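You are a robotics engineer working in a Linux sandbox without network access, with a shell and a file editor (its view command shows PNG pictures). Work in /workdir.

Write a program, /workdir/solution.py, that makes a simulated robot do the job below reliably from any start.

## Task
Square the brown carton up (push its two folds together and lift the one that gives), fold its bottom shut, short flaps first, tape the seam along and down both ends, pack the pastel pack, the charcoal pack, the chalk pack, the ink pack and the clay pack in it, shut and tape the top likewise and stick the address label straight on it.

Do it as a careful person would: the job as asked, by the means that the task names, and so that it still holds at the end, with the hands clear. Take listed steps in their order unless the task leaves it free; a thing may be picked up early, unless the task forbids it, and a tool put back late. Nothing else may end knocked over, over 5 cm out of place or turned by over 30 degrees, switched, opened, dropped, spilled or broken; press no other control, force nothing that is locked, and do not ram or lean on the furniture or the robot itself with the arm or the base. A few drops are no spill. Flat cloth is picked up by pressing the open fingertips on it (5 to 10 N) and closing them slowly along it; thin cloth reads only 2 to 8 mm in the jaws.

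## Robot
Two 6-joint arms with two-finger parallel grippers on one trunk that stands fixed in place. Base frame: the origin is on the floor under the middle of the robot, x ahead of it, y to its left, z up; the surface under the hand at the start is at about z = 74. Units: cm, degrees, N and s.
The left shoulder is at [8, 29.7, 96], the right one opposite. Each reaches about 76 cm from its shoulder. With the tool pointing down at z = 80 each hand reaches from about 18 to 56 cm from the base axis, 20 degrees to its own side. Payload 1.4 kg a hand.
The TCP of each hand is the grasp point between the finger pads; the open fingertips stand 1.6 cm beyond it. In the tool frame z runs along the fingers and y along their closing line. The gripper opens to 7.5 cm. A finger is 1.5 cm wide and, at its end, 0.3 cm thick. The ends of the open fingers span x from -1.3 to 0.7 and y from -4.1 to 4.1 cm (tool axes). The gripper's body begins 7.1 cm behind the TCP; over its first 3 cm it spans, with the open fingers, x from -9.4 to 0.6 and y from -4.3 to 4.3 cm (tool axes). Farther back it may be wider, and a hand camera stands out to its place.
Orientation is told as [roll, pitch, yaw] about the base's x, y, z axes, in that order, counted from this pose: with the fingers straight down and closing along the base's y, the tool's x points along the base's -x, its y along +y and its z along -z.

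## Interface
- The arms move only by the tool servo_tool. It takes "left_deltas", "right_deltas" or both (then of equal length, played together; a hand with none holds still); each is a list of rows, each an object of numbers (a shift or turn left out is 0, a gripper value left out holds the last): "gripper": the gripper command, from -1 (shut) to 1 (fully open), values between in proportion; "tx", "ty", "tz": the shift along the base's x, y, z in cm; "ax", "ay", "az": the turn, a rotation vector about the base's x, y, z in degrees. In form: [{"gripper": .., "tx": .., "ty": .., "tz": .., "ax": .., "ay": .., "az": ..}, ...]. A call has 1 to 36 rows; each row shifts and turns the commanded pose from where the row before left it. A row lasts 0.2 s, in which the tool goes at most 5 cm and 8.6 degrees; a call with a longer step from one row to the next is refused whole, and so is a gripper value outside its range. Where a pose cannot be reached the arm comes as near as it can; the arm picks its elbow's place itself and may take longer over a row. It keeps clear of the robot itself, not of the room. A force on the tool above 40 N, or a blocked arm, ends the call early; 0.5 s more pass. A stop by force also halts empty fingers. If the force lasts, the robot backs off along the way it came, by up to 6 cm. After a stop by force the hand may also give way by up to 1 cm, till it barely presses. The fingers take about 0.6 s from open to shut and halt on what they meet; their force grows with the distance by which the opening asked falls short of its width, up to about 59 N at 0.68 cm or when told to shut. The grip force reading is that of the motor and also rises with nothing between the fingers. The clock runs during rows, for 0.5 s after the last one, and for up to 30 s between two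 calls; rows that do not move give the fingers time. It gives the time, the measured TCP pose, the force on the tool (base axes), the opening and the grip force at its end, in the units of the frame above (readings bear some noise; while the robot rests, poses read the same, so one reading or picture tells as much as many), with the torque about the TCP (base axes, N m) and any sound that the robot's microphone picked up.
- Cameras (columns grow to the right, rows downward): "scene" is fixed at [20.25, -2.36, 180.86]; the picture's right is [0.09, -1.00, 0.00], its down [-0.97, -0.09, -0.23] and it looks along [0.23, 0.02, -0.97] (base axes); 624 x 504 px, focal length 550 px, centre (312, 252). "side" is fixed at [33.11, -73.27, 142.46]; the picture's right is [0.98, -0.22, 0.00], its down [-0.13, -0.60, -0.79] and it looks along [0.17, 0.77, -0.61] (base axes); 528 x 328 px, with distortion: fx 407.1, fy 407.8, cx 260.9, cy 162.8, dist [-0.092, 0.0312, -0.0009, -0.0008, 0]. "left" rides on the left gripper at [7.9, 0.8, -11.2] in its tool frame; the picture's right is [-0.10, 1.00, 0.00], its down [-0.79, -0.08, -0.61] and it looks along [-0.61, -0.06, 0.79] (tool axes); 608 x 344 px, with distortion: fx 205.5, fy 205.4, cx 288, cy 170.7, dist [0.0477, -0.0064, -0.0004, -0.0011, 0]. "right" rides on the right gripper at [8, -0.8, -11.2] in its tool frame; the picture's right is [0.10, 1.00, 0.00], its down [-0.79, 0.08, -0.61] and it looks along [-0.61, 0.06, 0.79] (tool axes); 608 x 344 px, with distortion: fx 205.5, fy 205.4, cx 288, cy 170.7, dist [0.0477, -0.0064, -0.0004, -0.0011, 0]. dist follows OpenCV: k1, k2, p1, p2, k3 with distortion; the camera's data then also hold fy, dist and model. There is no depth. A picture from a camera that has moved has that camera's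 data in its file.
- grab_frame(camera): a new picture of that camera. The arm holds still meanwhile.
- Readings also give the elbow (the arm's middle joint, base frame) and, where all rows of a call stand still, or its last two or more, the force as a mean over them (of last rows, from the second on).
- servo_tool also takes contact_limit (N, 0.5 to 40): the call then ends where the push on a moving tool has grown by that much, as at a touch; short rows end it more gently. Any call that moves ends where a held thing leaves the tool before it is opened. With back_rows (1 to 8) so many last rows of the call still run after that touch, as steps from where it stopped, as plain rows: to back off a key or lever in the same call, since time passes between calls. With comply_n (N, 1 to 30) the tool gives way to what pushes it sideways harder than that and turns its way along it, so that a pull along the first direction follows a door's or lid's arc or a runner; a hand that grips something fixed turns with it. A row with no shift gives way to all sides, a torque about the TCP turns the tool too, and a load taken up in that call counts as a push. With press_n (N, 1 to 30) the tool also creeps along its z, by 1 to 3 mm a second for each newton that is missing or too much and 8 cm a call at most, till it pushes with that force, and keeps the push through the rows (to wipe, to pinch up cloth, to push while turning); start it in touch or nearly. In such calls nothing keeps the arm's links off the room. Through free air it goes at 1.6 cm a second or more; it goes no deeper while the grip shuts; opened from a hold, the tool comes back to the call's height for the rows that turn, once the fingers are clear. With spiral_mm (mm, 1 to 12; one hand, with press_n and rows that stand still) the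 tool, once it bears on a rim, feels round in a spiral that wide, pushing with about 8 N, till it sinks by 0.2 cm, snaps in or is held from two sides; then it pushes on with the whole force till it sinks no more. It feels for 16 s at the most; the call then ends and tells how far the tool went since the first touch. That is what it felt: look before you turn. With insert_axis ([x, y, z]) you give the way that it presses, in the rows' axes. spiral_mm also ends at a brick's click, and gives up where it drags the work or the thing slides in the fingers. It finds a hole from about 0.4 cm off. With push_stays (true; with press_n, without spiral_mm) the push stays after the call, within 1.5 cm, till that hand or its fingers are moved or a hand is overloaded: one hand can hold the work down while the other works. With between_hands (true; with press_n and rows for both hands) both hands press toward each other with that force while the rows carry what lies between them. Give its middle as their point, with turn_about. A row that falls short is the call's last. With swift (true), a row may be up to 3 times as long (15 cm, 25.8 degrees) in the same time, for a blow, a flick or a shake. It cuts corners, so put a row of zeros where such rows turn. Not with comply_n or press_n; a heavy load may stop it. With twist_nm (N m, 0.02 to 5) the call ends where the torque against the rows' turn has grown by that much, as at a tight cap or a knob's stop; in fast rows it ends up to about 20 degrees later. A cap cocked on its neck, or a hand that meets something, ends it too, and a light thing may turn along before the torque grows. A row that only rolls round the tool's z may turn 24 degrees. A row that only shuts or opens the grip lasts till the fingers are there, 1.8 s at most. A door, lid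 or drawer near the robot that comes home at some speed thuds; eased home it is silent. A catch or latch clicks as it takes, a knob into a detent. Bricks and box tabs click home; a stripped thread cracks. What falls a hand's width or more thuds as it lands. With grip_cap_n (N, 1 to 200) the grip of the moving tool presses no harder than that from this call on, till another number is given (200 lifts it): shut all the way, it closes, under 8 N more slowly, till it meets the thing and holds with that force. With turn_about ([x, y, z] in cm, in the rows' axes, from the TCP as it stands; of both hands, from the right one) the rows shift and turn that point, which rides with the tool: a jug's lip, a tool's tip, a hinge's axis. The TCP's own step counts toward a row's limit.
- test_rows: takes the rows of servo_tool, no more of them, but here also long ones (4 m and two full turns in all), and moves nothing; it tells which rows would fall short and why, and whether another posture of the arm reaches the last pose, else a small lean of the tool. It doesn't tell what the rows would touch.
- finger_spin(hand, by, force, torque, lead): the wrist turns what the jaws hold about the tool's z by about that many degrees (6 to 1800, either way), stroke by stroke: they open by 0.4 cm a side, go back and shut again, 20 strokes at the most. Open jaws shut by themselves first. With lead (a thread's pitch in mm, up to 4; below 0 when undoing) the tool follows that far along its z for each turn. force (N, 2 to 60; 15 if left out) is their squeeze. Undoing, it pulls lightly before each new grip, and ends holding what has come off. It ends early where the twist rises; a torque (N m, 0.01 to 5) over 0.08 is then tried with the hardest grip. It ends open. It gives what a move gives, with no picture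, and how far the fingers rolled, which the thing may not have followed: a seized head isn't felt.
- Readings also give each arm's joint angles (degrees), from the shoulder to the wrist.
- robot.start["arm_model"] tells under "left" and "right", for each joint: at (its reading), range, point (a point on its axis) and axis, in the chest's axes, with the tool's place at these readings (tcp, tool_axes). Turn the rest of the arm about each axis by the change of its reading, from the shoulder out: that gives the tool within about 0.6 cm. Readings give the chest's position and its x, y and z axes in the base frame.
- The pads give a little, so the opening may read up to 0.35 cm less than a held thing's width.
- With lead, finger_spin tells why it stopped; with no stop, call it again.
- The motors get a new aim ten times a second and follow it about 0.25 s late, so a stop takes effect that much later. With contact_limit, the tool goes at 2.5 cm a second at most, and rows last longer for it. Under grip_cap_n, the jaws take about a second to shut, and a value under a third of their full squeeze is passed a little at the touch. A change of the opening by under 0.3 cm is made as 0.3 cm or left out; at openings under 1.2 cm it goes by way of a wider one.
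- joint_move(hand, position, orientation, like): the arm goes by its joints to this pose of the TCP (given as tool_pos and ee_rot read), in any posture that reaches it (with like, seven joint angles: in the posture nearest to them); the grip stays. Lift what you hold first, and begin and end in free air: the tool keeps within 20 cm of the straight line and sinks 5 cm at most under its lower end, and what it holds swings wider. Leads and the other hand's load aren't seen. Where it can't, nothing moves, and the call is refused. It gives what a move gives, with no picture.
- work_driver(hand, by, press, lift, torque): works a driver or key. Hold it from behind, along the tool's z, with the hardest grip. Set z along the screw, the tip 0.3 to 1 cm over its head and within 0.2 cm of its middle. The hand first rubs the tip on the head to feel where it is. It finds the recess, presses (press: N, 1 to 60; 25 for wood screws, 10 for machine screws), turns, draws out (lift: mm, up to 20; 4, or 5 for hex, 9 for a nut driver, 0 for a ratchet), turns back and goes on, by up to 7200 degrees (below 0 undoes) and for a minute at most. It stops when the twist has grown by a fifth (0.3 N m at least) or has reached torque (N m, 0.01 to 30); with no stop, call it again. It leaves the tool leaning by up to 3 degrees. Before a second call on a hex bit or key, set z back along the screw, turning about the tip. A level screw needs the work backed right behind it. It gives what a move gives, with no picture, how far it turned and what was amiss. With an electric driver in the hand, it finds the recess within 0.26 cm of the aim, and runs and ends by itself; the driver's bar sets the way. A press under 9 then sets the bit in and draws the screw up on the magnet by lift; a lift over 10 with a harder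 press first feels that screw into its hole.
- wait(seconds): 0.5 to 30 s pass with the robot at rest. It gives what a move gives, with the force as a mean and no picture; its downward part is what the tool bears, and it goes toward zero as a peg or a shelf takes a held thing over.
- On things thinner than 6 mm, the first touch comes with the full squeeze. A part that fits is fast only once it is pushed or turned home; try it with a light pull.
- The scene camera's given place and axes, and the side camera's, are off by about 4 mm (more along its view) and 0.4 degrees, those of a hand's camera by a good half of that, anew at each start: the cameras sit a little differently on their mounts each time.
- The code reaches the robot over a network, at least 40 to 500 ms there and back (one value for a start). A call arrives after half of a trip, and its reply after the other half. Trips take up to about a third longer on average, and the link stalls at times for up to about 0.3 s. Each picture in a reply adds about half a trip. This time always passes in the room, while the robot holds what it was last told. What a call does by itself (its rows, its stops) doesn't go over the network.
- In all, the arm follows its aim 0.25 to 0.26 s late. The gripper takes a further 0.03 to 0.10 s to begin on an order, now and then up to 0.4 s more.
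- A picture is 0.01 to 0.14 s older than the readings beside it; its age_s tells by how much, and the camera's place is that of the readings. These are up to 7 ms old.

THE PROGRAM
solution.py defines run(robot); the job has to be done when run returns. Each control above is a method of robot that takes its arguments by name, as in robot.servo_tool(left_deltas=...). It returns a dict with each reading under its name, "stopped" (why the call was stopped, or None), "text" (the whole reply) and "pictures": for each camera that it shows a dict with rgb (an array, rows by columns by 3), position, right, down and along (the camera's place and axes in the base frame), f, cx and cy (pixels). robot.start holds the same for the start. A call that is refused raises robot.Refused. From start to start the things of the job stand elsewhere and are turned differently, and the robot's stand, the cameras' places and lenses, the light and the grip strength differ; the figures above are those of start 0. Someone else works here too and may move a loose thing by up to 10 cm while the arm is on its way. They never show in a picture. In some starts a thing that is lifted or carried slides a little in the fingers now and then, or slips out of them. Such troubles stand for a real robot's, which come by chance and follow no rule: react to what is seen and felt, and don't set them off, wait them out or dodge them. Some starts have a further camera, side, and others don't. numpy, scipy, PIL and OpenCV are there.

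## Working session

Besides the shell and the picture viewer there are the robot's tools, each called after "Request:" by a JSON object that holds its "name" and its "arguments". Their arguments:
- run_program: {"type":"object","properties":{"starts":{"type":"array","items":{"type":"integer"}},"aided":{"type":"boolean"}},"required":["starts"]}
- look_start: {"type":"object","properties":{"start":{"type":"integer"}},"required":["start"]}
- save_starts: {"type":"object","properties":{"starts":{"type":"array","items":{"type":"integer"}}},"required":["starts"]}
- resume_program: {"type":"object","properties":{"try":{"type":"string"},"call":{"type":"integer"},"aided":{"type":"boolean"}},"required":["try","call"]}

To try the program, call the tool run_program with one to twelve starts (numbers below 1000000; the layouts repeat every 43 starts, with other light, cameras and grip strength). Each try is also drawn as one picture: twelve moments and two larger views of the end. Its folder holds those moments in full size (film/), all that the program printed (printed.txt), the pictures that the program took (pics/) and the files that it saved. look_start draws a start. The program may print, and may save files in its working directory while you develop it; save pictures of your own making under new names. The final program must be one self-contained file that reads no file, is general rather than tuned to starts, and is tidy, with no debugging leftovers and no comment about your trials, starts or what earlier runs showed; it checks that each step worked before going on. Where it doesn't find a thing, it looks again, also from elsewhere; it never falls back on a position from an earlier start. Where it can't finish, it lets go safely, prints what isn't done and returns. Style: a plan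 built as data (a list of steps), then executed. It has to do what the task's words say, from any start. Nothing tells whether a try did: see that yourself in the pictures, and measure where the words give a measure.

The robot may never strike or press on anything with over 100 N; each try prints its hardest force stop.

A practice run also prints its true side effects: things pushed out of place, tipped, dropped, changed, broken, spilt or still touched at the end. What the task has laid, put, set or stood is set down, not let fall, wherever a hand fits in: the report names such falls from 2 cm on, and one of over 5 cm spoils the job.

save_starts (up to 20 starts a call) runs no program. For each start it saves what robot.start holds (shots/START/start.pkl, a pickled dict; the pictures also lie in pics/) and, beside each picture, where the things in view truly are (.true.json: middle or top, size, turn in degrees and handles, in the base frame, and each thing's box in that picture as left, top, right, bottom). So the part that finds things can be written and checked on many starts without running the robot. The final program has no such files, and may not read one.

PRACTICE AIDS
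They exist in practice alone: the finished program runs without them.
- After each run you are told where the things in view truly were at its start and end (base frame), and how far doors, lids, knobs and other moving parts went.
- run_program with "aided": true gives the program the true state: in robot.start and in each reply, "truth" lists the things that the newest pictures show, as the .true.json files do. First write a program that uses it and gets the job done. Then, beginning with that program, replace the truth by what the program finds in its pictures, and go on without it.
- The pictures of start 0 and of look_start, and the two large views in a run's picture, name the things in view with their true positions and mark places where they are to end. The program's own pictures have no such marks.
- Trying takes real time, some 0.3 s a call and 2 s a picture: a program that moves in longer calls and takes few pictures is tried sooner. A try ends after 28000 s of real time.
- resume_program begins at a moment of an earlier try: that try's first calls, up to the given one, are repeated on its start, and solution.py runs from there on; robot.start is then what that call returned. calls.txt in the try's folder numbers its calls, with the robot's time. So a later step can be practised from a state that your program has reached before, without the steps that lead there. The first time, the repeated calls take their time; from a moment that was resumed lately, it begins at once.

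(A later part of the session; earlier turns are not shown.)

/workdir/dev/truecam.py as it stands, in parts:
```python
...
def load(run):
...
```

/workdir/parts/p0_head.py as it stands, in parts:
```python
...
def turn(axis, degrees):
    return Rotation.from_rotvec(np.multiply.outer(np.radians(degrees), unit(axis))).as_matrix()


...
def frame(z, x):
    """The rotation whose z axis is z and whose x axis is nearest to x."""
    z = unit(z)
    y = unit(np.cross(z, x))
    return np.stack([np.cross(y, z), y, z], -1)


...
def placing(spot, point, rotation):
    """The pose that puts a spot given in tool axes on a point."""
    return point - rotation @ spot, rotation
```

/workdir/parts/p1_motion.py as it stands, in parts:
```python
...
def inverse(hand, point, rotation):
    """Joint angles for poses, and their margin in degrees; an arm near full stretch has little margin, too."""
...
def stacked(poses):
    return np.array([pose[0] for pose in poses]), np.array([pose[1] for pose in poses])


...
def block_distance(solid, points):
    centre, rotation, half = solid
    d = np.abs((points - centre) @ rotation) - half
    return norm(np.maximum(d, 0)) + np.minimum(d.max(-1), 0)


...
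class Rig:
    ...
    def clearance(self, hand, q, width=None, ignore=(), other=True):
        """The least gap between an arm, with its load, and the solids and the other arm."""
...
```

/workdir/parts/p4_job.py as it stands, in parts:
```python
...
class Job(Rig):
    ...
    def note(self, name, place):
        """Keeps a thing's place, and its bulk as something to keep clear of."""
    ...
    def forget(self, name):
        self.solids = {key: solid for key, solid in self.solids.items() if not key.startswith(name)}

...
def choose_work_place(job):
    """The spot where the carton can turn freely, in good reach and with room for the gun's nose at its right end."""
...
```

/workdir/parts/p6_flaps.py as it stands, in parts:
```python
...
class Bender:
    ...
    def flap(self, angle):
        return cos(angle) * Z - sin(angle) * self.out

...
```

```bash
cd /workdir; cat parts/p8*.py parts/p9*.py; cat dev/dv.py; cat solution.py
```

```text
# ---------------------------------------------------------------- the packs

PAD = vec(-0.3, 0, 0.9)
# Two stacks in the middle, clear of the short flaps' swing: how far across, the height of what is beneath, and the turn.
BERTHS = {"pastel": (3.7, 74.8, 0), "charcoal": (-3.7, 74.8, 0), "chalk": (-3.7, 77, 0), "ink": (3.7, 77.2, 0), "clay": (-3, 79.8, 90)}


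def pack_pose(top, yaw, pitch=0, roll=0):
    return placing(PAD, top - Z, turn(Z, yaw) @ turn(X, roll) @ turn(Y, -pitch) @ DOWN)


def pack_opening(name):
    return min(PACKS[name][1][1] + 2.6, OPEN)


def pack_grasp(job, name, place):
    """The most upright (yaw, pitch, roll) with which the left hand can take a pack, if there is one."""
    top = at_height(place, TABLE + PACKS[name][1][2])
    grasps = [(place[2] + flip, pitch, roll) for pitch in (0, 5, -5, 10, -10, 15, -15) for roll in (0, 5, -5, 10, -10) for flip in (0, 180)]
    for grasp in sorted(grasps, key=lambda g: abs(g[1]) + 2 * abs(g[2])):
        pose = pack_pose(top, *grasp)
        joints, gap = job.room("left", [pose, backed(pose, 5)], pack_opening(name), (name, "table"))
        if joints > 4 and gap > 0.4:
            return grasp
    return None


def drag(job, name):
    """Draws a pack, with a fingertip on its top, to where it can be taken and is out of the way."""
    place, size = job.places[name], PACKS[name][1]
    goals = []
    for x in np.arange(job.front + 7, 60, 2):
        for y in range(-6, 44, 2):
            way = [footprint(place + f * vec(x - place[0], y - place[1], 0), size) for f in np.linspace(0.3, 1, 6)]
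            if 24 < norm(vec(x, y) - arm_base("left")[:2]) < 47 and norm(way[-1][:, :2] - job.work).min() > 16:
                cost = norm(place[:2] - (x, y)) + 8 * max(0, 3.5 - job.gap(way[-1], name))
                goals.append((cost + 12 * max(0, 1 - job.gap(np.vstack(way), name)), x, y))
    top, outward = at_height(place, TABLE + size[2]), heading(at_height(place, 0) - arm_base("left"))

    def free(pose):
        joints, gap = job.room("left", [pose, shifted(pose, 3 * Z)], 0, (name,))
        return joints > 5 and gap > 0.4

    holds = [placing(TIP, top - inward * turn(Z, outward) @ X, leaning(outward + aside, lean, roll)) for inward in (0, 1.2)
             for lean in (10, 20, 30, 40, 47, 54, 60, 66) for aside in (0, 30, -30, 70) for roll in (0, 90, -90)]
    holds = [pose for pose in holds if free(pose)]
    for _, x, y in sorted(goals)[:80] if holds else ():
        way = vec(x - place[0], y - place[1], 0)
        start = next((pose for pose in holds if free(shifted(pose, way))), None)
        if start and pack_grasp(job, name, place + way):
            job.travel("left", shifted(start, 3 * Z), width=0, hold=1)
            if job.seek_near(name) > 1.5:
                return
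            start = shifted(start, (job.places[name] - place) * (1, 1, 0) - 0.3 * unit(way))
            end = shifted(start, way + unit(way))
            job.settle("left", start[0] + 3 * Z, 0.3, 1)
            job.line("left", start, pushing("left", start, TIP, -5 * Z), speed=0.6)
            job.line("left", *[pushing("left", pose, TIP, 2 * unit(way) - 5 * Z) for pose in (start, end)], speed=1.5, hold=1)
            job.line("left", end, shifted(end, 4 * Z), speed=1.5)
            dbg(job, "dragged", name, place, way, np.degrees(np.arccos(-start[1][2, 2])))
            job.note(name, place + way)
            job.seek_near(name)
            return
    raise Failed(f"the {name} pack cannot be drawn near")


def clear_work_place(job):
    for name in PACKS:
        for _ in range(3):
            if norm(footprint(job.places[name], PACKS[name][1])[:, :2] - job.work).min() < 12.5:
                drag(job, name)


def seize(job, name):
    """Takes a pack from the table, having looked at it from close by."""
    size, pose = PACKS[name][1], None
    for _ in range(8):
        grasp = pack_grasp(job, name, job.places[name])
        if grasp is None:
            pose = drag(job, name)
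            continue
        looked, pose = pose, pack_pose(at_height(job.places[name], TABLE + size[2]), *grasp)
        if looked and norm(looked[0] - pose[0]) < 1.5 and norm(turn_between(looked[1], pose[1])) < 20:
            break
        job.travel("left", backed(pose, 4.5), width=pack_opening(name), hold=2)
        job.seek_near(name)
    else:
        raise Failed(f"the {name} pack cannot be reached")
    over = backed(pose, 2.8)
    job.line("left", shifted(over, job.aim["left"][0] - job.pose("left")[0]), speed=1.5, hold=1)
    job.settle("left", over[0], 0.2)
    job.shift("left", pose[0] - over[0], speed=0.6, hold=1)
    job.settle("left", pose[0], 0.35, 1)
    job.grip("left", 0, grip_cap_n=12)
    if abs(job.width("left") - size[1]) > 0.5:
        raise Failed(f"the fingers missed the {name} pack")
    place = find_pack(job.view("left"), name, around(job.places[name], 6))
    point, rotation = job.pose("left")
    offset = 0 if place is None else (at_height(place, point[2]) - point - rotation @ PAD) @ unit(rotation[:, 0] * (1, 1, 0))
    dbg(job, "seized", name, grasp, job.width("left"), offset, "pack")
    job.forget(name)
    job.load["left"] = np.array([(x * size[0], 0, size[2] / 2, 2.8) for x in (-0.25, 0.25)])
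    job.line("left", backed(job.aim["left"], 5), speed=2)
    return np.clip(offset, -1, 1)


def reachable(pose):
    """The pose, tipped away from the left shoulder as far as the arm needs to reach it."""
    axis = np.cross(pose[0] - arm_base("left"), Z)
    tipped = [placing(PAD, pose[0] + pose[1] @ PAD, turn(axis, angle) @ pose[1]) for angle in range(0, 40, 2)]
    return next((option for option in tipped if margin("left", option) > 3), tipped[-1])


def stow(job, name, offset):
    """Lowers the pack in the hand to its berth. The hand's body goes in first, then its camera."""
    size, (aside, floor, twist) = PACKS[name][1], BERTHS[name]
    top, roll = floor + size[2], 0 if twist else 10 * np.sign(aside)

    def pose(s, b, z, rolled=0):
        place = job.places["carton"]
        along, across = axes(place)
        return reachable(pack_pose(at_height(place, z) + s * along + b * across, place[2] + twist - 180, 0, rolled))

    entry, s = ((0, aside), 0) if twist else ((1.5, 0.3 * aside), np.clip(-offset, -0.8, 0.4))
    for _ in range(3):
        job.travel("left", pose(*entry, 94.5 + size[2]), hold=1)
        if not job.moved("carton"):
            break
    job.line("left", pose(*entry, 91), pose(*entry, 86.5), speed=2, hold=1)
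    job.settle("left", pose(*entry, 86.5)[0], 0.3, 1)
    lag = (job.aim["left"][0] - job.pose("left")[0]) * (1, 1, 0)
    way = [] if twist else [pose(*entry, 84.2), pose(-0.8, entry[1], 83.6), pose(s, aside, max(82, top + 1.3), roll)]
    way.append(pose(s, aside, top + 1.2, roll))
    job.line("left", *[shifted(step, lag) for step in way], speed=1.2, spin=5, hold=1)
    job.settle("left", way[-1][0], 0.3, 1)
    job.shift("left", -1.5 * Z, speed=0.7, hold=1)
    high = job.pose("left")[0][2] - way[-1][0][2] + 1.2
    dbg(job, "stowed", name, high, job.force("left"), "pack")
    if high < 1.8:
        job.grip("left", size[1] + 0.9)
        job.load["left"] = NO_LOAD
    out = backed((job.pose("left")[0], way[-1][1]), 3.2)
    job.line("left", out, *([] if twist else [pose(-0.3, entry[1], max(84, top + 3.5))]), pose(*entry, 87), pose(*entry, 97), speed=2)
    if high >= 1.8:
        raise Failed("the hand did not get down into the carton")


def pack(job, name):
    job.find(name)
    job.find("carton")
    stow(job, name, seize(job, name))
    job.travel("left", ASIDE)
    carton = job.find("carton")
    place = find_pack(job.view(), name, around(carton, 9), BERTHS[name][1])
    dbg(job, "berth", name, None if place is None else (at_height(place, 0) - at_height(carton, 0)) @ np.array(axes(carton)).T, "pack")
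    job.places[name] = place


# ---------------------------------------------------------------- the label

LABEL_YAW, LABEL_ASIDE = 80, -2.8


def label_pose(edge, yaw, depth, pitch, skew):
    """The pose that holds a label so deep from the middle of its near edge, with the hand skewed in the label's plane."""
    ahead = turn(Z, yaw) @ X
    rotation = frame(cos(pitch) * ahead - sin(pitch) * Z, -Z) @ turn(Z, 90) @ turn(Y, skew)
    return placing(0.8 * Z, edge + (depth - 0.8) * ahead, rotation)


def take_label(job):
    """Draws the label off its feeder by the end that stands over. Tells the hand's skew."""
    place = job.find("label")
    edge, ahead = on(place, (-LABEL[0] / 2, 0, 0), LABEL_Z), turn(Z, place[2]) @ X
    lid = on(job.places["carton"], (-LABEL[0] / 2, 0, 2), UPRIGHT)

    def mark(skew):
        poses = [label_pose(edge, place[2], depth, 28, skew) for depth in (-2, 1.7)]
        joints, gap = job.room("right", poses, 4.5, ("feeder",))
        return min(joints, margin("right", label_pose(lid, LABEL_YAW, 1.7, 30, skew)), 12) + 3 * min(gap, 2) - 0.1 * abs(skew)

    skew = max(range(-35, 36, 5), key=mark)
    before, at = (label_pose(edge, place[2], depth, 28, skew) for depth in (-2, 1.7))
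    job.travel("right", before, width=4.5, hold=1)
    job.settle("right", before[0])
    job.shift("right", at[0] - before[0], speed=1, hold=1)
    job.settle("right", at[0])
    job.grip("right", 0, grip_cap_n=200)
    job.line("right", shifted(at, 9 * (Z - ahead)), speed=1, hold=1)
    job.load["right"] = np.array([(x, 0, z, 1.5) for x in (-2.5, 2.5) for z in (3, 7, 10)])
    dbg(job, "label taken", skew, mark(skew), job.width("right"), "label")
    return skew


def stick_label(job):
    skew = take_label(job)
    place, top = job.find("carton"), UPRIGHT + LID
    along, across = axes(place)
    centre = at_height(place, top) + LABEL_ASIDE * across

    def held(s, up):
        return label_pose(centre + s * along + up * Z, place[2], 1.7, 30, skew)

    def finger(s, up, b=0):
        return placing(TIP, centre + s * along + b * across + up * Z, leaning(-60, 40))

    def press(s, b=0):
        job.line("left", finger(s, 1.5, b), speed=1.5)
        job.line("left", finger(s, 0, b), pushing("left", finger(s, 0, b), TIP, -8 * Z), speed=1, hold=3)

    job.travel("right", held(-3.5, 10), hold=1)
    job.settle("right", held(-3.5, 10)[0])
    job.line("right", held(-3.5, 6.5), held(-5.2, 3.5), held(-5.7, 1.2), speed=1, hold=1)
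    job.settle("right", held(-5.7, 1.2)[0], 0.3, 1)
    job.load["right"] = NO_LOAD
    dbg(job, "label down", "label")
    job.travel("left", finger(4, 4), width=0, hold=1)
    press(4)
    job.line("right", held(-5.7, 1.8), width=1.6, hold=3)
    job.line("right", held(-8.5, 2.2), speed=0.6)
    job.line("right", held(-12.5, 3), held(-16, 6), speed=1.5)
    job.line("left", finger(4, 2))
    for s, b in ((1.3, 0), (-1.3, 0), (-4, 0)):
        press(s, b)
        job.line("left", finger(s, 2, b))
    job.line("left", finger(-4, 8))
    job.park(*SIDE)
    dbg(job, "label stuck", find_label(job.view(), top, place), "label")


# ---------------------------------------------------------------- the plan

PLAN = [
    ("look round", survey),
    *[(f"learn where the {hand} hand is", calibrate, hand) for hand in SIDE],
    ("clear the work place", clear_work_place),
    ("lay the gun ready", turn_gun),
    ("square the carton up", square),
    ("stand it bottom up", stand_up),
    *[(f"fold the bottom's {hand} short flap", fold_short, hand) for hand in ("right", "left")],
    ("fold the bottom's long flaps", fold_longs),
    ("turn the bottom to the gun", steer, TAPING_YAW),
    ("tape the bottom", tape),
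    ("turn the carton back", steer, 90),
    ("turn it over", turn_over),
    *[(f"pack the {name} pack", pack, name) for name in PACKS],
    *[(f"fold the top's {hand} short flap", fold_short, hand) for hand in ("right", "left")],
    ("fold the top's long flaps", fold_longs),
    ("turn the top to the gun", steer, TAPING_YAW),
    ("tape the top", tape),
    ("turn the top to the label", steer, LABEL_YAW),
    ("stick the label on", stick_label),
    ("put the gun back", return_gun),
]
"""dev layer: loads the parts into one namespace, adds logging, truth and checkpoints"""
import glob, pickle, os, sys, time
for _f in sorted(glob.glob('/workdir/parts/p*.py')): exec(compile(open(_f).read(),_f,'exec'),globals())
np.set_printoptions(precision=2,suppress=True,linewidth=220)
V=vec
class DRig(Job):
    def __init__(s,robot,n=0):
        Job.__init__(s,robot); s.n=n; s.truth={}; s.k=0; s.heed(robot.start); s.log=[]; s.tag=''
    def __getstate__(s): return {k:v for k,v in s.__dict__.items() if k!='robot'}
    def heed(s,r):
        for t in r.get('truth') or []: s.truth[t['name']]=t
        if r.get('pictures'):
            s.last={t['name']:t for t in r.get('truth') or []}; s.aided=bool(s.truth)
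            if 'scene' in r['pictures'] and s.last:
                c,yaw,_,_=true_carton(s,s.last)
                if c is not None and yaw==yaw: s.true_box=V(*c[:2],yaw)
    def call(s,control,**kw):
        s.n+=1; r=Rig.call(s,control,**kw); s.heed(r)
        for l in r.get('text','').split('\n'):
            if any(w in l.lower() for w in ('sound','heard','micro')): print('   SOUND [%d]'%s.n,l[:200])
        if control=='servo_tool' and 'out of reach' in r['text']: print('   !! [%d]'%s.n,[l[:200] for l in r['text'].split('\n') if 'out of reach' in l])
        elif r.get('stopped') and 'contact_limit' not in kw:
            print('   !! [%d]'%s.n,r['stopped'][:110])
            for h in SIDE: s.show(h)
        return r
    def route(s,h,goal,width,ignore):
        w=Rig.route(s,h,goal,width,ignore); q=np.array([np.interp(np.linspace(0,3,31),range(4),j) for j in w.T]).T; c=s.clearance(h,q,width,ignore)
        if c[3:-3].min()<2: print('   route',h,'[%d] clearance'%s.n,c[::3].round(1))
        return w
    def show(s,h,tag=''):
        p,R=s.pose(h); q,m=inverse(h,*s.aim[h])
        print(f"[{s.n}] {tag} {h[0]} t{s.reading['clock']} p{p.round(1)} e{(p-s.aim[h][0]).round(1)} r{turn_between(s.aim[h][1],R).round(0)} m{m:.0f} F{s.force(h)} w{s.width(h)}")
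    def pic(s,cam,name=''):
        r=s.call('grab_frame',camera=cam); P=r['pictures'][cam]; s.k+=1; name=f'p{s.k:03d}_{name}_{cam}'
        cv2.imwrite(name+'.png',P['rgb'][:,:,::-1])
        pickle.dump(dict(P=P,r={k:v for k,v in s.reading.items() if k not in('pictures','arm_model')},truth=r.get('truth'),aim=dict(s.aim),errors=s.errors,places=dict(s.places),n=s.n),open(name+'.pkl','wb'))
        return P
    def picture(s,camera): return s.pic(camera,s.tag)
    def save(s,name,extra=None):
        pickle.dump((s,extra),open(f'ck_{name}.pkl','wb')); print('CHECKPOINT',name,'call',s.n,'t',s.reading['clock'])
    def box(s,tag='',cam='scene'):
        r=s.call('grab_frame',camera=cam); T={t['name']:t for t in r['truth']}
        W={k:V(*T[n]['centre']) for k,n in (('f','brown carton'),('b','brown carton back wall'),('l','brown carton left wall'),('r','brown carton right wall')) if n in T}
        ax=[T[n]['axis'] for n in T if n.endswith('wall')]
        fl=' '.join('%s%s%d'%(k[13],k.split()[3][0],round(t['now'])) for k,t in sorted(T.items()) if k.endswith('flap') and abs(t['now'])>1.5)
        c=(W['f']+W['b'])/2 if 'f' in W and 'b' in W else (W['l']+W['r'])/2 if 'l' in W and 'r' in W else None
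        yaw=T['brown carton']['yaw']%180 if 'brown carton' in T else None
        if tag is not None: print(tag,'c',None if c is None else c.round(1),'yaw',yaw,'axis',ax[:1],'shear',s.truth['brown carton left wall']['now'],fl,'F',s.force('left').round(),s.force('right').round())
        return c,yaw
    def world(s):
        for k,t in s.truth.items():
            if k.endswith('pack') or k in('red tape gun','label feeder'):
                s.solids[k.split()[-2] if 'gun' not in k else 'gun']=block(t['centre'],V(*t['size'])/2,turn(Z,t['yaw']))
def old(robot,path):
    sys.path.insert(0,'/workdir/dev'); o=pickle.load(open('/workdir/runs/'+path,'rb'))
    s=DRig.__new__(DRig); s.robot=type('R',(),{'start':o.r}); Rig.__init__(s,s.robot); s.robot=robot; s.aim=dict(o.cmd); s.n=o.n; s.truth=o.truth; s.k=0; return s
def resume(robot,path):
    s,extra=pickle.load(open('/workdir/runs/'+path,'rb')); s.robot=robot; s.k=0; return s,extra
import contextlib, traceback
@contextlib.contextmanager
def logged():
    with open('log.txt','w',buffering=1) as f, contextlib.redirect_stdout(f):
        try: yield
        except Exception: traceback.print_exc(file=f)
def true_place(g,k):
    t=g.truth.get({'label':'address label','gun':'red tape gun','flat':'brown carton'}.get(k,k+' pack'))
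    if t is None: return None
    if k=='gun': return V(*t['handles'][0][:2],t['yaw'])
    if k=='flat': return V(*(V(*t['centre'])+7.5*V(cos(t['yaw']),sin(t['yaw']),0))[:2],t['yaw']+180)
    return V(*t['centre'][:2],t['yaw']+90)
def err(g,k,p=None):
    t=true_place(g,k); p=g.places.get(k) if p is None else p
    return None if t is None or p is None else V(*(p-t)[:2],wrap(p[2]-t[2],180)).round(1)
def true_carton(g,T):
    W={k:V(*T[n]['centre']) for k,n in (('f','brown carton'),('b','brown carton back wall'),('l','brown carton left wall'),('r','brown carton right wall')) if n in T}
    c=(W['f']+W['b'])/2 if 'f' in W and 'b' in W else (W['l']+W['r'])/2 if 'l' in W and 'r' in W else None
    sh=g.truth.get('brown carton left wall',{}).get('now',90); yaw=T['brown carton']['yaw']%180 if 'brown carton' in T else np.nan
    fl=' '.join('%s%s%d'%(k[13],k.split()[3][0],round(t['now'])) for k,t in sorted(T.items()) if k.endswith('flap') and abs(t['now'])>2.5)
    return c,yaw,sh,fl
def fmt(a): return '%.1f'%a if isinstance(a,(float,np.floating)) else str(a.round(1)) if isinstance(a,np.ndarray) else str([fmt(x) for x in a]).replace("'",'') if isinstance(a,(list,tuple)) else str(a)
def dbg(g,*a):
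    if not isinstance(g,DRig): return
    key=a[-1] if isinstance(a[-1],str) and a[-1] in('truth','roller','pack','label','gun') and len(a)>1 else None; s=' '.join(fmt(x) for x in (a[:-1] if key else a)); x=''
    try:
        if a[0] in('seek','seek near') and a[2] is not None:
            if a[1] in('carton','tube'):
                c,yaw,sh,fl=true_carton(g,g.last)
                if c is not None: x='err %s shear %d %s'%(fmt(V(*(a[2][:2]-c[:2]),wrap(a[2][2]-yaw,180))),sh,fl)
            elif a[1] in('label','gun','flat',*PACKS): x='err %s'%err(g,a[1],a[2])
        if key and g.aided:
            g.call('grab_frame',camera='right' if key in('roller','gun') else 'scene'); T=g.last
            if key=='truth': c,yaw,sh,fl=true_carton(g,T); x='| c %s yaw %.0f shear %.0f %s'%(fmt(c),yaw,sh,fl)
            if key=='roller' and 'red tape gun' in T:
                p=g.true_box; t,B=axes(p); G=T['red tape gun']; H=V(*G['handles'][0])-V(*p[:2],g.crease+LID); d=V(*G['centre'])-V(*G['handles'][0])
                z=complex(d@t,d[2]); z=z/abs(z)*np.sqrt(max(9.51**2-(d@B)**2,1))*np.exp(1j*np.radians(18.9))*23.76/9.51
                x='| true '+fmt(V(H@t+z.real,H[2]+z.imag,H@B+2.5*d@B,np.degrees(np.angle(-z))-8.47))
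            if key=='gun':
                G=T['red tape gun']; P=compose(g.pose('right'),undo(g.grasp)); H=(V(*G['handles'][0])-P[0])@P[1]; C=(V(*G['centre'])-P[0])@P[1]; x='| handle %s centre-handle %s'%(fmt(H),fmt(C-H))
            if key in('pack','label'):
                if key=='pack': g.call('grab_frame',camera='left')
                t=g.truth[a[1]+' pack' if key=='pack' else 'address label']; p=g.true_box; A,B=axes(p); d=V(*t['centre'])-V(*p[:2],0)
                x='| s %.1f b %.1f z %s yaw %d tilt %d'%(d@A,d@B,t['foot_top_z'],wrap(t['yaw']+90-p[2],180),t['tilt'])
        if key=='roller': x+=' F '+fmt(g.force('right'))
    except Exception as e: x='?'+repr(e)
    print('[%d t%d]'%(g.n,g.reading['clock']),s,x)
def run_plan(g,first=0,last=99):
    """dev executor: no retries, a checkpoint after each step"""
    for i,(words,step,*args) in list(enumerate(PLAN))[first:last+1]:
        g.tag='s%02d'%i; print('=====',i,words); step(g,*args); g.save('%02d'%i)
import sys; sys.path.insert(0,'/workdir/dev')
from dv import *
def run(robot):
    with logged():
        g=DRig(robot); run_plan(g,0,99)
```

```bash
cd /workdir/runs; for s in 39 14 0 10; do echo "--- $s"; sed -n '/===== 5/,/===== 7/p' 089_start$s/log.txt | cut -c1-190; done; ls 089_start39 | head -80 | tr '\n' ' '
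```

```text
--- 39
===== 5 square the carton up
[55 t89] seek flat [33.9 -4.1 99.8] err [-0.5  0.1 -0.2]
[58 t97] seek flat [33.9 -4.1 99.8] err [-0.5  0.1 -0.2]
[60 t102] touch 0.0 11.5 [[31.1 15.6 74. ], [ 37.2 -23.8  73.8]] [-0.1  1.4  5.2] [-0.5 -2.2  5. ] 
[62 t105] height 0.1 
[67 t112] gaps 17 [37.1 37.4 37.3 37.2 35.7] | c [34.4 -3.6 80.4] yaw 101 shear 34 
[74 t124] straddled 0.2 | c [34.2 -4.7 75.2] yaw 102 shear 6 
[76 t127] height 0.2 
[80 t133] gaps 14 [36.9 36.1 36.  35.8] | c [34.4 -5.  80.6] yaw 100 shear 36 
[82 t135] opening 50 | c [35.3 -5.1 83.8] yaw 101 shear 58 
[84 t136] opening 65 | c [37.6 -2.1 85.4] yaw 103 shear 73 
[86 t138] opening 80 | c [39.4  1.7 86.2] yaw 102 shear 88 
[88 t139] upright 2.3 | c [39.9  0.3 86.3] yaw 104 shear 95 
[94 t168] bent | c [40.4 -6.5 81.6] yaw 106 shear 135 
[97 t173] bent | c [37.9 -1.7 81.8] yaw 103 shear 92 
[99 t175] seek tube [ 36.4   2.5 103.9 105.2] err [-1.5  4.1  0.9] shear 92 
CHECKPOINT 05 call 99 t 175.1
===== 6 stand it bottom up
[102 t184] seek tube [ 36.3   2.3 103.2 105. ] err [-1.6  4.   0.2] shear 92 
[105 t188] pinched 0.0 | c [37.9 -1.6 81.8] yaw 103 shear 92 
Traceback (most recent call last):
  File "/workdir/dev/dv.py", line 63, in logged
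    try: yield
         ^^^^^
  File "solution.py", line 5, in run
    g=DRig(robot); run_plan(g,0,99)
                   ~~~~~~~~^^^^^^^^
  File "/workdir/dev/dv.py", line 109, in run_plan
    g.tag='s%02d'%i; print('=====',i,words); step(g,*args); g.save('%02d'%i)
                                             ~~~~^^^^^^^^^
  File "/workdir/parts/p5_square.py", line 204, in stand_up
    raise Failed("the fingers missed the flap")
dv.Failed: the fingers missed the flap
--- 14
===== 5 square the carton up
[55 t91] seek flat [40.3 -1.4 89.9] err [-0.2  0.6 -0.1]
[58 t98] seek flat [40.3 -1.3 89.9] err [-0.2  0.7 -0.1]
[60 t103] touch 0.0 11.5 [[40.6 18.8 74.1], [ 40.9 -21.1  73.9]] [0.  1.1 5.3] [1.4 0.3 6.6] 
[62 t107] height 0.1 
[67 t113] gaps 17 [37.1 37.2 37.1 37.  35.7] | c [40.2 -0.9 79.9] yaw 90 shear 31 
[75 t126] straddled 0.2 | c [41.  -2.  75.2] yaw 89 shear 6 
[77 t130] height 0.0 
[80 t134] gaps 11 [36.9 36.  35.6] | c [41.1 -2.1 80.6] yaw 92 shear 36 
[82 t136] opening 50 | c [41.  -2.9 83.6] yaw 94 shear 56 
[84 t138] opening 65 | c [40.1 -0.6 85.6] yaw 96 shear 74 
[86 t140] opening 80 | c [39.8  1.5 86.4] yaw 99 shear 88 
[88 t141] upright 2.3 | c [40.2 -0.2 86.4] yaw 100 shear 96 
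[94 t170] bent | c [40.8 -6.8 81.8] yaw 104 shear 135 
[97 t175] bent | c [38.6  3.2 85.2] yaw 104 shear 100 
[99 t177] seek tube [ 38.    5.5 102.9  93.3] err [-0.3  1.1 -0.1] shear 94 
CHECKPOINT 05 call 99 t 177.7
===== 6 stand it bottom up
[102 t188] seek tube [ 38.    5.6 103.2  93.6] err [-0.3  1.2  0.2] shear 94 
[105 t193] pinched 0.3 | c [38.3  4.4 85.4] yaw 124 shear 93 lb-12
[111 t208] seek carton [ 40.4  -1.8 104.7  86.8] err [-0.2  0.6 -1.3] shear 88 
CHECKPOINT 06 call 111 t 208.1
===== 7 fold the bottom's right short flap
--- 0
===== 5 square the carton up
[56 t105] seek flat [ 42.   -4.3 108.8] err [-0.4 -0.3 -0.2]
[59 t114] seek flat [ 42.1  -4.4 108.6] err [-0.3 -0.4 -0.4]
[61 t121] touch -3.0 10.9 [[32.9 13.5 73.9], [ 46.  -24.2  74.2]] [-1.8  3.3  7. ] [0.7 0.4 8.6] 
[63 t125] height 0.1 
[68 t132] gaps 17 [37.1 37.2 37.1 37.  35.6] | c [42.1 -3.2 80.1] yaw 109 shear 32 
[76 t147] straddled 0.0 | c [42.5 -4.6 75.2] yaw 109 shear 6 
[78 t152] height 0.0 
[80 t156] gaps 8 [36.9 35.9] | c [42.5 -5.  80.4] yaw 108 shear 34 
[82 t158] opening 50 | c [42.7 -4.9 83. ] yaw 106 shear 52 
[84 t160] opening 65 | c [41.7 -1.7 84.3] yaw 105 shear 63 
[86 t163] opening 80 | c [40.4  2.4 85.6] yaw 100 shear 82 
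[88 t165] upright 2.0 | c [40.8  0.  85.4] yaw 100 shear 92 
[94 t195] bent | c [42.2 -6.4 81.9] yaw 102 shear 135 
[97 t201] bent | c [40.   2.6 85.3] yaw 102 shear 97 
[99 t204] seek tube [ 39.8   2.5 101.8  90.8] err [-0.2 -0.7 -0.2] shear 94 
CHECKPOINT 05 call 99 t 204.0
===== 6 stand it bottom up
[102 t215] seek tube [ 39.7   2.6 101.8  91.3] err [-0.2 -0.5 -0.2] shear 94 
[105 t220] pinched 0.2 | c [39.7  3.  85.6] yaw 148 shear 93 lb-9
[111 t237] seek carton [ 40.3  -1.4 104.7  89.4] err [-0.2 -0.2 -0.3] shear 88 
CHECKPOINT 06 call 111 t 237.4
===== 7 fold the bottom's right short flap
--- 10
===== 5 square the carton up
[55 t98] seek flat [50.5  3.1 90.2] err [0.  0.1 0.2]
[58 t106] seek flat [50.5  3.1 89.7] err [-0.   0.1 -0.3]
[60 t112] touch -0.5 10.5 [[50.4 23.2 73.6], [ 50.4 -16.8  73.7]] [-4.2 -1.   1.1] [ 2.1 -0.5  4.6] 
[62 t116] height 0.1 
[67 t123] gaps 17 [36.7 36.8 36.6 36.4 35.1] | c [50.3  4.4 79.8] yaw 91 shear 31 
[75 t137] straddled 0.8 | c [51.   0.8 75.1] yaw 89 shear 4 
[77 t140] height 0.0 
[79 t144] gaps 8 [40.1 37. ] | c [50.9  1.3 81.1] yaw 90 shear 38 
[81 t146] opening 50 | c [48.8  0.8 84.2] yaw 93 shear 63 
[83 t148] opening 65 | c [44.5  1.8 85. ] yaw 97 shear 76 
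[85 t150] opening 80 | c [42.   2.6 85.4] yaw 95 shear 88 
[87 t152] upright -0.7 | c [41.7  1.7 85.3] yaw 99 shear 93 
[93 t181] bent | c [42.9 -4.5 81.8] yaw 99 shear 135 
[96 t186] bent | c [41.5  8.8 84.2] yaw 95 shear 118 
[98 t189] seek tube [41.4  5.3 94.7 73.1] err [ 0.2 -5.6 -0.3] shear 109 
CHECKPOINT 05 call 98 t 189.2
===== 6 stand it bottom up
   route left [99] clearance [ 2.9  3.6  6.  10.5 10.8 10.   9.   6.7  3.5  0.5 -2. ]
[101 t198] seek tube [41.  12.2 94.9 87.9] err [-0.1 -1.5 -0.1] shear 94 
   route left [101] clearance [-2.  -0.4  1.3  1.2  1.2  1.2  1.2  1.2  0.7 -1.4 -3.3]
[103 t201] seek tube [40.9 13.  94.8 90. ] err [-0.1 -0.7 -0.2] shear 94 
[106 t206] pinched 0.2 | c [40.8 13.4 85.6] yaw 131 shear 94 lb-10
[112 t222] seek carton [ 42.3  -1.3 104.7  88.4] err [-0.1  0.2 -0.3] shear 88 
CHECKPOINT 06 call 112 t 222.3
===== 7 fold the bottom's right short flap
calls.txt ck_00.pkl ck_01.pkl ck_02.pkl ck_03.pkl ck_04.pkl ck_05.pkl film film.png log.txt p001_s00_scene.pkl p001_s00_scene.png p002_s01_left.pkl p002_s01_left.png p003_s01_left.pkl p003_s01_left.png p004_s01_left.pkl p004_s01_left.png p005_s01_left.pkl p005_s01_left.png p006_s01_left.pkl p006_s01_left.png p007_s01_left.pkl p007_s01_left.png p008_s01_left.pkl p008_s01_left.png p009_s01_left.pkl p009_s01_left.png p010_s01_scene.pkl p010_s01_scene.png p011_s02_right.pkl p011_s02_right.png p012_s02_right.pkl p012_s02_right.png p013_s02_right.pkl p013_s02_right.png p014_s02_right.pkl p014_s02_right.png p015_s02_right.pkl p015_s02_right.png p016_s02_right.pkl p016_s02_right.png p017_s02_right.pkl p017_s02_right.png p018_s02_right.pkl p018_s02_right.png p019_s02_scene.pkl p019_s02_scene.png p020_s04_scene.pkl p020_s04_scene.png p021_s04_right.pkl p021_s04_right.png p022_s05_scene.pkl p022_s05_scene.png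 p023_s05_scene.pkl p023_s05_scene.png p024_s05_scene.pkl p024_s05_scene.png p025_s06_scene.pkl p025_s06_scene.png pics printed.txt solution.py 
```

```bash
cd /workdir/runs; ls 089_start39/pics | tr '\n' ' ' | cut -c1-1500; echo; sed -n 84,100p 089_start39/calls.txt | cut -c1-200; ls ../shots/*/pics/*side.png | wc -l; ls ../shots/*/pics/*side.png | cut -d/ -f3 | sort -n | tr '\n' ' '
```

```text
000_left.json 000_left.png 000_right.json 000_right.png 000_scene.json 000_scene.png 000_side.json 000_side.png 004_scene.json 004_scene.png 007_left.json 007_left.png 009_left.json 009_left.png 012_left.json 012_left.png 014_left.json 014_left.png 017_left.json 017_left.png 019_left.json 019_left.png 022_left.json 022_left.png 024_left.json 024_left.png 027_scene.json 027_scene.png 029_right.json 029_right.png 032_right.json 032_right.png 034_right.json 034_right.png 037_right.json 037_right.png 039_right.json 039_right.png 042_right.json 042_right.png 044_right.json 044_right.png 047_right.json 047_right.png 049_scene.json 049_scene.png 050_scene.json 050_scene.png 052_right.json 052_right.png 058_scene.json 058_scene.png 060_right.json 060_right.png 067_scene.json 067_scene.png 071_scene.json 071_scene.png 082_scene.json 082_scene.png 090_scene.json 090_scene.png 097_scene.json 097_scene.png 099_scene.json 099_scene.png 101_scene.json 101_scene.png 103_scene.json 103_scene.png 105_scene.json 105_scene.png 113_scene.json 113_scene.png 116_scene.json 116_scene.png 118_scene.json 118_scene.png 122_scene.json 122_scene.png 125_scene.json 125_scene.png 

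84 136.9 s grab_frame
85 138.4 s servo_tool
86 138.5 s grab_frame
87 139.6 s servo_tool
88 139.7 s grab_frame
89 141.2 s servo_tool
90 143.4 s servo_tool
91 145.0 s servo_tool
92 148.2 s servo_tool
93 168.8 s wait
94 168.9 s grab_frame
95 172.0 s servo_tool
96 173.1 s wait
97 173.2 s grab_frame
98 175.1 s servo_tool
99 175.2 s grab_frame
100 178.9 s servo_tool
40
0 1 2 3 4 5 6 7 8 9 10 11 12 13 14 15 16 17 18 19 20 21 22 23 24 25 26 27 28 29 30 31 32 33 34 35 36 37 38 39 
```

```bash
cd /workdir/runs/089_start39/pics; cat /workdir/mont.py | head -30; python3 /workdir/mont.py /workdir/v/m.png 3 1.4 101_scene.png@150,130,470,420 103_scene.png@150,130,470,420 105_scene.png@150,130,470,420 113_scene.png@150,130,470,420 116_scene.png@150,130,470,420 118_scene.png@150,130,470,420
```

```text
import sys,cv2,numpy as np,glob,os
# usage: mont.py out cols scale files...
out,cols,sc=sys.argv[1],int(sys.argv[2]),float(sys.argv[3])
ims=[]
for f in sys.argv[4:]:
    crop=None
    if '@' in f: f,c=f.split('@'); crop=list(map(int,c.split(',')))
    f=sorted(glob.glob(f))[0]; a=cv2.imread(f)
    if crop: a=a[crop[1]:crop[3],crop[0]:crop[2]]
    a=cv2.resize(a,None,fx=sc,fy=sc,interpolation=cv2.INTER_CUBIC if sc>1 else cv2.INTER_AREA)
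    cv2.putText(a,os.path.basename(f)[:-4],(3,14),0,0.45,(0,255,255),1)
    ims.append(a)
H=max(a.shape[0] for a in ims);W=max(a.shape[1] for a in ims)
rows=(len(ims)+cols-1)//cols
M=np.zeros((rows*H,cols*W,3),np.uint8)
for i,a in enumerate(ims): M[i//cols*H:i//cols*H+a.shape[0],i%cols*W:i%cols*W+a.shape[1]]=a
cv2.imwrite(out,M)
```

View /workdir/v/m.png

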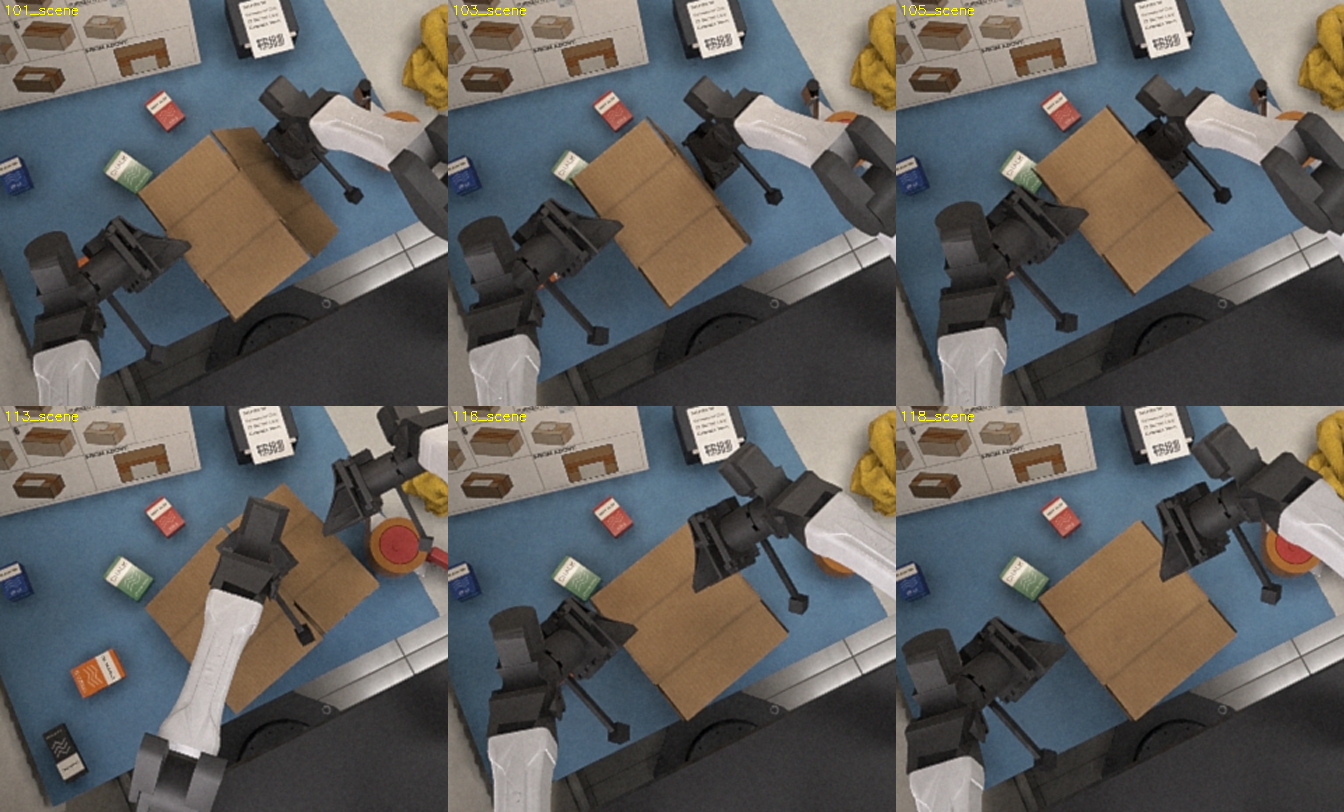

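```bash
cd /workdir/dev; cat mock2.py; cat ed.py; cat > scan_long.py <<'EOF'
from dv import *
import itertools
class R: start=pickle.load(open('../shots/0/start.pkl','rb'))
g=Job(R); g.forget('things')
def pinch(centre,yaw,tipped,lead,s,A,flip,depth=5):
    body=turn(Z,yaw-90)@turn(Y,tipped); flap=body@turn(Y,lead)
    return placing(TIP,centre+body@vec(-4.7,s,7.5)-(FLAP-depth)*flap[:,0],flap@turn(Z,-A)@frame(X,flip*Y))
res=[]
for s,A,flip,l0 in itertools.product((0,3,6,8),(20,32,45,55),(1,-1),(14,22)):
    m=[];
    for wx,wy in((39,0),(40.5,0),(43,1),(43,-2)):
      for cy,yaw in((-10,100),(-6,94),(-6,106),(-3,100)):
        c=vec(wx+1,wy+cy,81.8); P=[pinch(c+2*Z,yaw,0,l0+8,s,A,flip,-3),pinch(c,yaw,0,l0,s,A,flip)]
        for t,sh in((16,0),(45,.6),(70,1),(90,1)):
            P.append(pinch(vec(*(c[:2]+sh*(vec(wx,wy)-c[:2])),76.5+12.5*sin(t)+7.7*cos(t)),yaw+sh*(105-yaw),t,max(13*sin(t)-8*cos(t),4),s,A,flip))
        P+= [pinch(vec(wx,wy,86.4),105,90,0,s,A,flip),pinch(vec(wx,wy,86.4),105,90,0,s,A,flip,-3)]
        q,mm=inverse('left',*stacked(P)); gap=g.clearance('left',q,5,(),other=False); m.append(np.r_[mm,gap[:3]])
    m=np.array(m).min(0); res.append((min(m[:8].min(),4*m[8:].min()),s,A,flip,l0,m))
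for r in sorted(res,key=lambda r:-r[0])[:12]: print(r[1:5],r[5].round(1))
EOF
export OMP_NUM_THREADS=1; python3 scan_long.py
```

```text
"""kinematic dry run of the whole plan on the saved layouts: least joint margin, gap to solids and to the other arm per step"""
import dv, inspect
from mock import *
L=pickle.load(open('/workdir/dev/layouts.pkl','rb'))
dv.pushing=lambda h,pose,spot,f: pose
dv.find_pack=lambda *a: None; dv.find_label=lambda *a: None
class FV:
    def share(s,*a): return 1,100
class MJob(dv.Job):
    def view(s,camera='scene'): return FV()
    def seek(s,view,name):
        p=s.places[name]
        if name in('tube','carton') and len(p)==3: p=np.r_[p,90]
        s.note(name,p); return True
    def seek_near(s,name): return 0
    def spot(s,h,spot):
        p=dv.Job.spot(s,h,spot); f=inspect.stack()[1].function
        if f=='feel': return p+0.3*Z*np.sign(s.crease+6-p[2])*0
        if f=='tip' and p[2]>83: p=p-2*Y
        if f=='go' and (p-V(*s.work,0))@axes(s.places['carton'])[0]>10.5 and p[2]>s.crease: p=p-3*Z
        if f=='go' and (p-V(*s.work,0))@axes(s.places['carton'])[0]<-12 and p[2]>s.crease+1: p=p+2*axes(s.places['carton'])[0]
        return p
    def grip(s,h,width,**k):
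        f=inspect.stack()[1]; s.robot.held[h]=0
        if width==0: s.robot.held[h]={'stand_up':.3,'hold_flap':.3,'take_gun':2.2,'take_label':0}.get(f.function) if f.function!='seize' else PACKS[f.frame.f_locals['name']][1][1]
        dv.Job.grip(s,h,width,**k)
    def play(s,paths,widths=None,hold=0,**k):
        fn=[f.function for f in inspect.stack()[1:7] if f.function not in('line','follow','shift','settle','grip','go','carry_ends','press','squeeze')]; fn=fn[0] if fn[0]!='travel' else fn[1]+'>'
        n=max(len(p) for p in paths.values()); Q={}
        for h in SIDE:
            P=paths.get(h,[s.aim[h]]); P=P+P[-1:]*(n-len(P)); Q[h]=inverse(h,np.array([p[0] for p in P]),np.array([p[1] for p in P]))
        W={h:(widths or {}).get(h,s.width(h)) for h in SIDE}
        B={h:arm_balls(h,Q[h][0],hand_balls(W[h])) for h in SIDE}
        s.rec('arm',fn,(norm(B['left'][0][:,:,None]-B['right'][0][:,None])-B['left'][1][:,None]-B['right'][1]).min())
        for h in paths:
            s.rec('m'+h[0],fn,Q[h][1].min())
            for name,so in s.solids.items():
                if name in('table','carton') or name.startswith('gun') and fn in('take_gun','put_gun') or name in PACKS and fn in('seize','drag') or name=='feeder' and fn=='take_label': continue
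                c,r=arm_balls(h,Q[h][0],np.vstack([hand_balls(W[h]),s.load[h]])); s.rec(name,fn,(block_distance(so,c)-r).min())
        try: return dv.Job.play(s,paths,widths,hold,**k)
        except dv.Failed:
            for h in paths: s.robot.P[h]=s.aim[h]=paths[h][-1]
            s.reading=s.robot.reply()
    def rec(s,k,fn,v):
        if v<{'arm':1.0 if fn in('bend','leave','fold_longs') else 3.5,'ml':1,'mr':1}.get(k,0): key=fn+':'+k.rstrip(' 0126'); s.bad[key]=min(s.bad.get(key,9),round(float(v),1))
def dry(n,first=3,last=99,verbose=False):
    m=Mock(n); g=MJob(m); g.bad={}; g.front,so,P=L[n]; g.solids.update(so); g.forget('things')
    for k,p in P.items(): g.note(k,p.copy())
    g.places['gun home'],g.work=g.places['gun'],dv.choose_work_place(g); g.park(*SIDE); out='%d f%.0f W%s'%(n,g.front,g.work.astype(int))
    for i,(words,step,*args) in list(enumerate(dv.PLAN))[first:last+1]:
        g.bad={}; t=m.t
        try: step(g,*args)
        except dv.Failed as e: g.bad['FAIL']=str(e)[:50]; g.load=dict.fromkeys(SIDE,NO_LOAD)
        if step is dv.pack: g.forget(args[0])
        if verbose: print(i,words,round(m.t-t),g.bad)
        if g.bad: out+=' |%d '%i+' '.join('%s %s'%kv for kv in g.bad.items())
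    print(out,'t%d'%m.t,flush=True); return g
if __name__=='__main__':
    a=sys.argv[1:]; last=int(os.environ.get('LAST',99))
    for n in map(int,a): dry(n,last=last,verbose=len(a)==1)
def sub(f,a,b,c=1):
    import glob
    p=glob.glob('/workdir/parts/%s*.py'%f[:2])[0]; s=open(p).read(); assert s.count(a)>=1,(f,a); open(p,'w').write(s.replace(a,b) if c==0 else s.replace(a,b,c))
(0, 55, 1, 22) [26.1 17.6 26.3 43.2 26.5 12.5 24.  14.3  6.9  2.9  9.2]
(3, 55, 1, 22) [20.1 14.  20.1 44.9 30.1 15.4 27.5 17.4  3.6  2.7  8.4]
(6, 45, 1, 22) [22.2 13.8 19.4 46.1 25.4  9.1 22.7 11.8  1.8  3.1  6.4]
(3, 45, 1, 22) [27.9 20.6 25.5 41.2 21.9  6.3 19.3  8.8  5.2  3.2  9. ]
(3, 45, 1, 14) [22.2  8.7 25.5 41.2 21.9  6.3 19.3  8.8  4.4  0.8  9. ]
(6, 45, 1, 14) [16.   3.6 19.4 46.1 25.4  9.1 22.7 11.8  4.1  0.8  6.4]
(0, 45, 1, 14) [28.7 13.3 32.  35.9 18.   3.  15.5  5.4  4.8  0.8  9.6]
(0, 45, 1, 22) [34.1 27.6 32.  35.9 18.   3.  15.5  5.4  6.8  3.3  9.6]
(0, 55, 1, 14) [22.   3.8 26.3 43.2 26.5 12.5 24.  14.3  4.5  0.6  9.2]
(8, 32, 1, 14) [21.6 13.4 24.4 39.3 17.9  0.9 15.1  4.   3.4  1.2  6.5]
(8, 32, 1, 22) [28.9 18.9 24.4 39.3 17.9  0.9 15.1  4.   3.3  3.2  6.5]
(8, 45, 1, 14) [12.1 -0.1 15.6 45.1 27.5 10.8 24.7 13.6  2.8  0.8  4.5]
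```

```bash
cd /workdir/dev; cp -r ../parts ../parts_089; cat > t1.py <<'EOF'
from dv import *
L=pickle.load(open('layouts.pkl','rb'))
class R: start=pickle.load(open('../shots/0/start.pkl','rb'))
for n in range(40):
    g=Job(R); g.front,so,P=L[n]; g.solids.update(so); g.forget('things')
    for k,p in P.items(): g.note(k,p.copy())
    g.places['gun home'],g.work=g.places['gun'],choose_work_place(g)
    o=[]
    for yaw in (90,100):
        pts=on((*g.work,yaw),[(s,b,1) for s in np.linspace(-21,11.5,12) for b in np.linspace(-12.6,12.6,7)],TABLE)
        o+=[block_distance(g.solids[k],pts).min() for k in('feeder','board')]+[min(block_distance(g.solids[k],pts).min() for k in PACKS)]
    print(n,round(g.front),g.work,P['flat'].round(),'feeder/board/pack',vec(*o).round(1))
EOF
python3 t1.py
```

```text
0 28 [40.5  0. ] [ 42.  -4. 109.] feeder/board/pack [13.6 19.7  5.9 11.8 18.2  5.7]
1 22 [40.5  0. ] [37. -2. 92.] feeder/board/pack [ 7.9 13.   1.6  4.5 11.9  1.7]
2 17 [40.5  0. ] [36. -0. 94.] feeder/board/pack [ 3.1 11.  -1.   2.5  9.8 -0. ]
3 18 [40.5  0. ] [ 33.  -2. 112.] feeder/board/pack [ 3.1 17.5  8.4  1.6 19.2  7.1]
4 22 [40.5  0. ] [40. -2. 90.] feeder/board/pack [ 8.  14.8  7.5  4.5 13.   7.7]
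5 18 [40.5  0. ] [36. -2. 90.] feeder/board/pack [ 3.  11.7 -1.  -0.5  9.4 -1. ]
6 23 [40.5  0. ] [ 43.  -2. 100.] feeder/board/pack [ 6.9 20.6  7.7  3.6 22.1  7.6]
7 23 [40.5  0. ] [39. -2. 86.] feeder/board/pack [ 6.5 14.   5.   3.1 13.1  6.1]
8 18 [40.5  0. ] [31. -3. 78.] feeder/board/pack [5.9 8.8 8.1 2.6 6.9 7.9]
9 22 [40.5  0. ] [ 35.   2. 103.] feeder/board/pack [15.  18.2  6.  12.3 17.1  7.2]
10 33 [42.5  0. ] [51.  3. 91.] feeder/board/pack [16.  24.1 11.2 12.5 22.7 10.8]
11 23 [40.5  0. ] [39. -1. 94.] feeder/board/pack [16.7 21.5  6.9 14.5 22.   6.7]
12 34 [43.5  0. ] [45. -2. 88.] feeder/board/pack [17.1 49.4  4.3 13.7 50.9  6. ]
13 23 [40.5  0. ] [40. -2. 90.] feeder/board/pack [ 8.  16.3  7.1  4.5 14.3  5.5]
14 22 [40.5  0. ] [40. -2. 90.] feeder/board/pack [ 8.  15.6  1.3  4.5 13.4  3.1]
15 23 [40.5  0. ] [40. -2. 90.] feeder/board/pack [ 8.  16.   6.5  4.5 14.   7.2]
16 33 [42.5  0. ] [50. -2. 90.] feeder/board/pack [16.  23.4  6.9 12.5 21.3  5.5]
17 23 [40.5  0. ] [ 39.   0. 111.] feeder/board/pack [12.  16.3  3.4  9.5 14.6  4. ]
18 17 [40.5  0. ] [35. 11. 68.] feeder/board/pack [ 9.8 40.5 17.1  8.5 37.  17.3]
19 23 [40.5  0. ] [40. -2. 90.] feeder/board/pack [ 8.  15.4  1.5  4.5 13.2  3.3]
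20 32 [42.  0.] [51.  3. 92.] feeder/board/pack [17.1 22.2 15.  13.8 21.3 13.4]
21 22 [40.5  0. ] [ 37.   6. 104.] feeder/board/pack [15.9 18.6  6.5 12.5 19.1  6.6]
22 18 [40.5  0. ] [36. -2. 90.] feeder/board/pack [ 3.  11.7 -1.  -0.5  9.6 -1. ]
23 24 [40.5  0. ] [ 37.   3. 103.] feeder/board/pack [10.7 20.7  4.8  7.3 22.4  5.4]
24 18 [40.5  0. ] [37.  8. 99.] feeder/board/pack [ 7.5 44.9  4.3  5.9 41.4  2.5]
25 23 [40.5  0. ] [35. -3. 94.] feeder/board/pack [17.4 15.9  0.2 14.5 17.6  1.6]
26 34 [43.5  0. ] [50. -2. 90.] feeder/board/pack [13.6 23.8  7.8 10.1 21.1  6.7]
27 18 [40.5  0. ] [35. -2. 93.] feeder/board/pack [ 2.3 13.4 -0.6  0.2 14.6 -0.3]
28 33 [43.  0.] [47. -3. 96.] feeder/board/pack [16.5 24.6  5.9 13.6 23.1  4.9]
29 22 [40.5  0. ] [41. -1. 95.] feeder/board/pack [ 9.7 18.5  5.5  6.5 17.8  7.4]
30 23 [40.5  0. ] [40. -2. 90.] feeder/board/pack [ 8.  16.5  2.2  4.5 14.5  2.6]
31 28 [40.5  0. ] [44. -3. 91.] feeder/board/pack [13.8 24.6  6.9 10.6 24.7  6.3]
32 23 [40.5  0. ] [ 38.  -3. 102.] feeder/board/pack [10.9 14.7  0.6  7.6 13.9  1.8]
33 23 [40.5  0. ] [46.  2. 93.] feeder/board/pack [10.8 18.8  6.7  8.9 19.1  8.5]
34 18 [40.5  0. ] [39.  2. 90.] feeder/board/pack [ 1.6  9.5 11.3 -0.7  9.1 13.3]
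35 18 [40.5  0. ] [36. -2. 90.] feeder/board/pack [ 3.  11.3  0.6 -0.5  9.3  1. ]
36 18 [40.5  0. ] [36. -2. 90.] feeder/board/pack [ 3.  11.2 -0.4 -0.5  9.2 -0.7]
37 16 [40.5  0. ] [26. -3. 77.] feeder/board/pack [ 0.4  9.9 -1.  -1.  11.6 -1. ]
38 23 [40.5  0. ] [ 40.  -3. 101.] feeder/board/pack [11.2 15.4  4.   7.8 13.2  5.8]
39 23 [40.5  0. ] [ 34.  -4. 100.] feeder/board/pack [11.9 16.4 -1.   8.9 14.5 -0.3]
```

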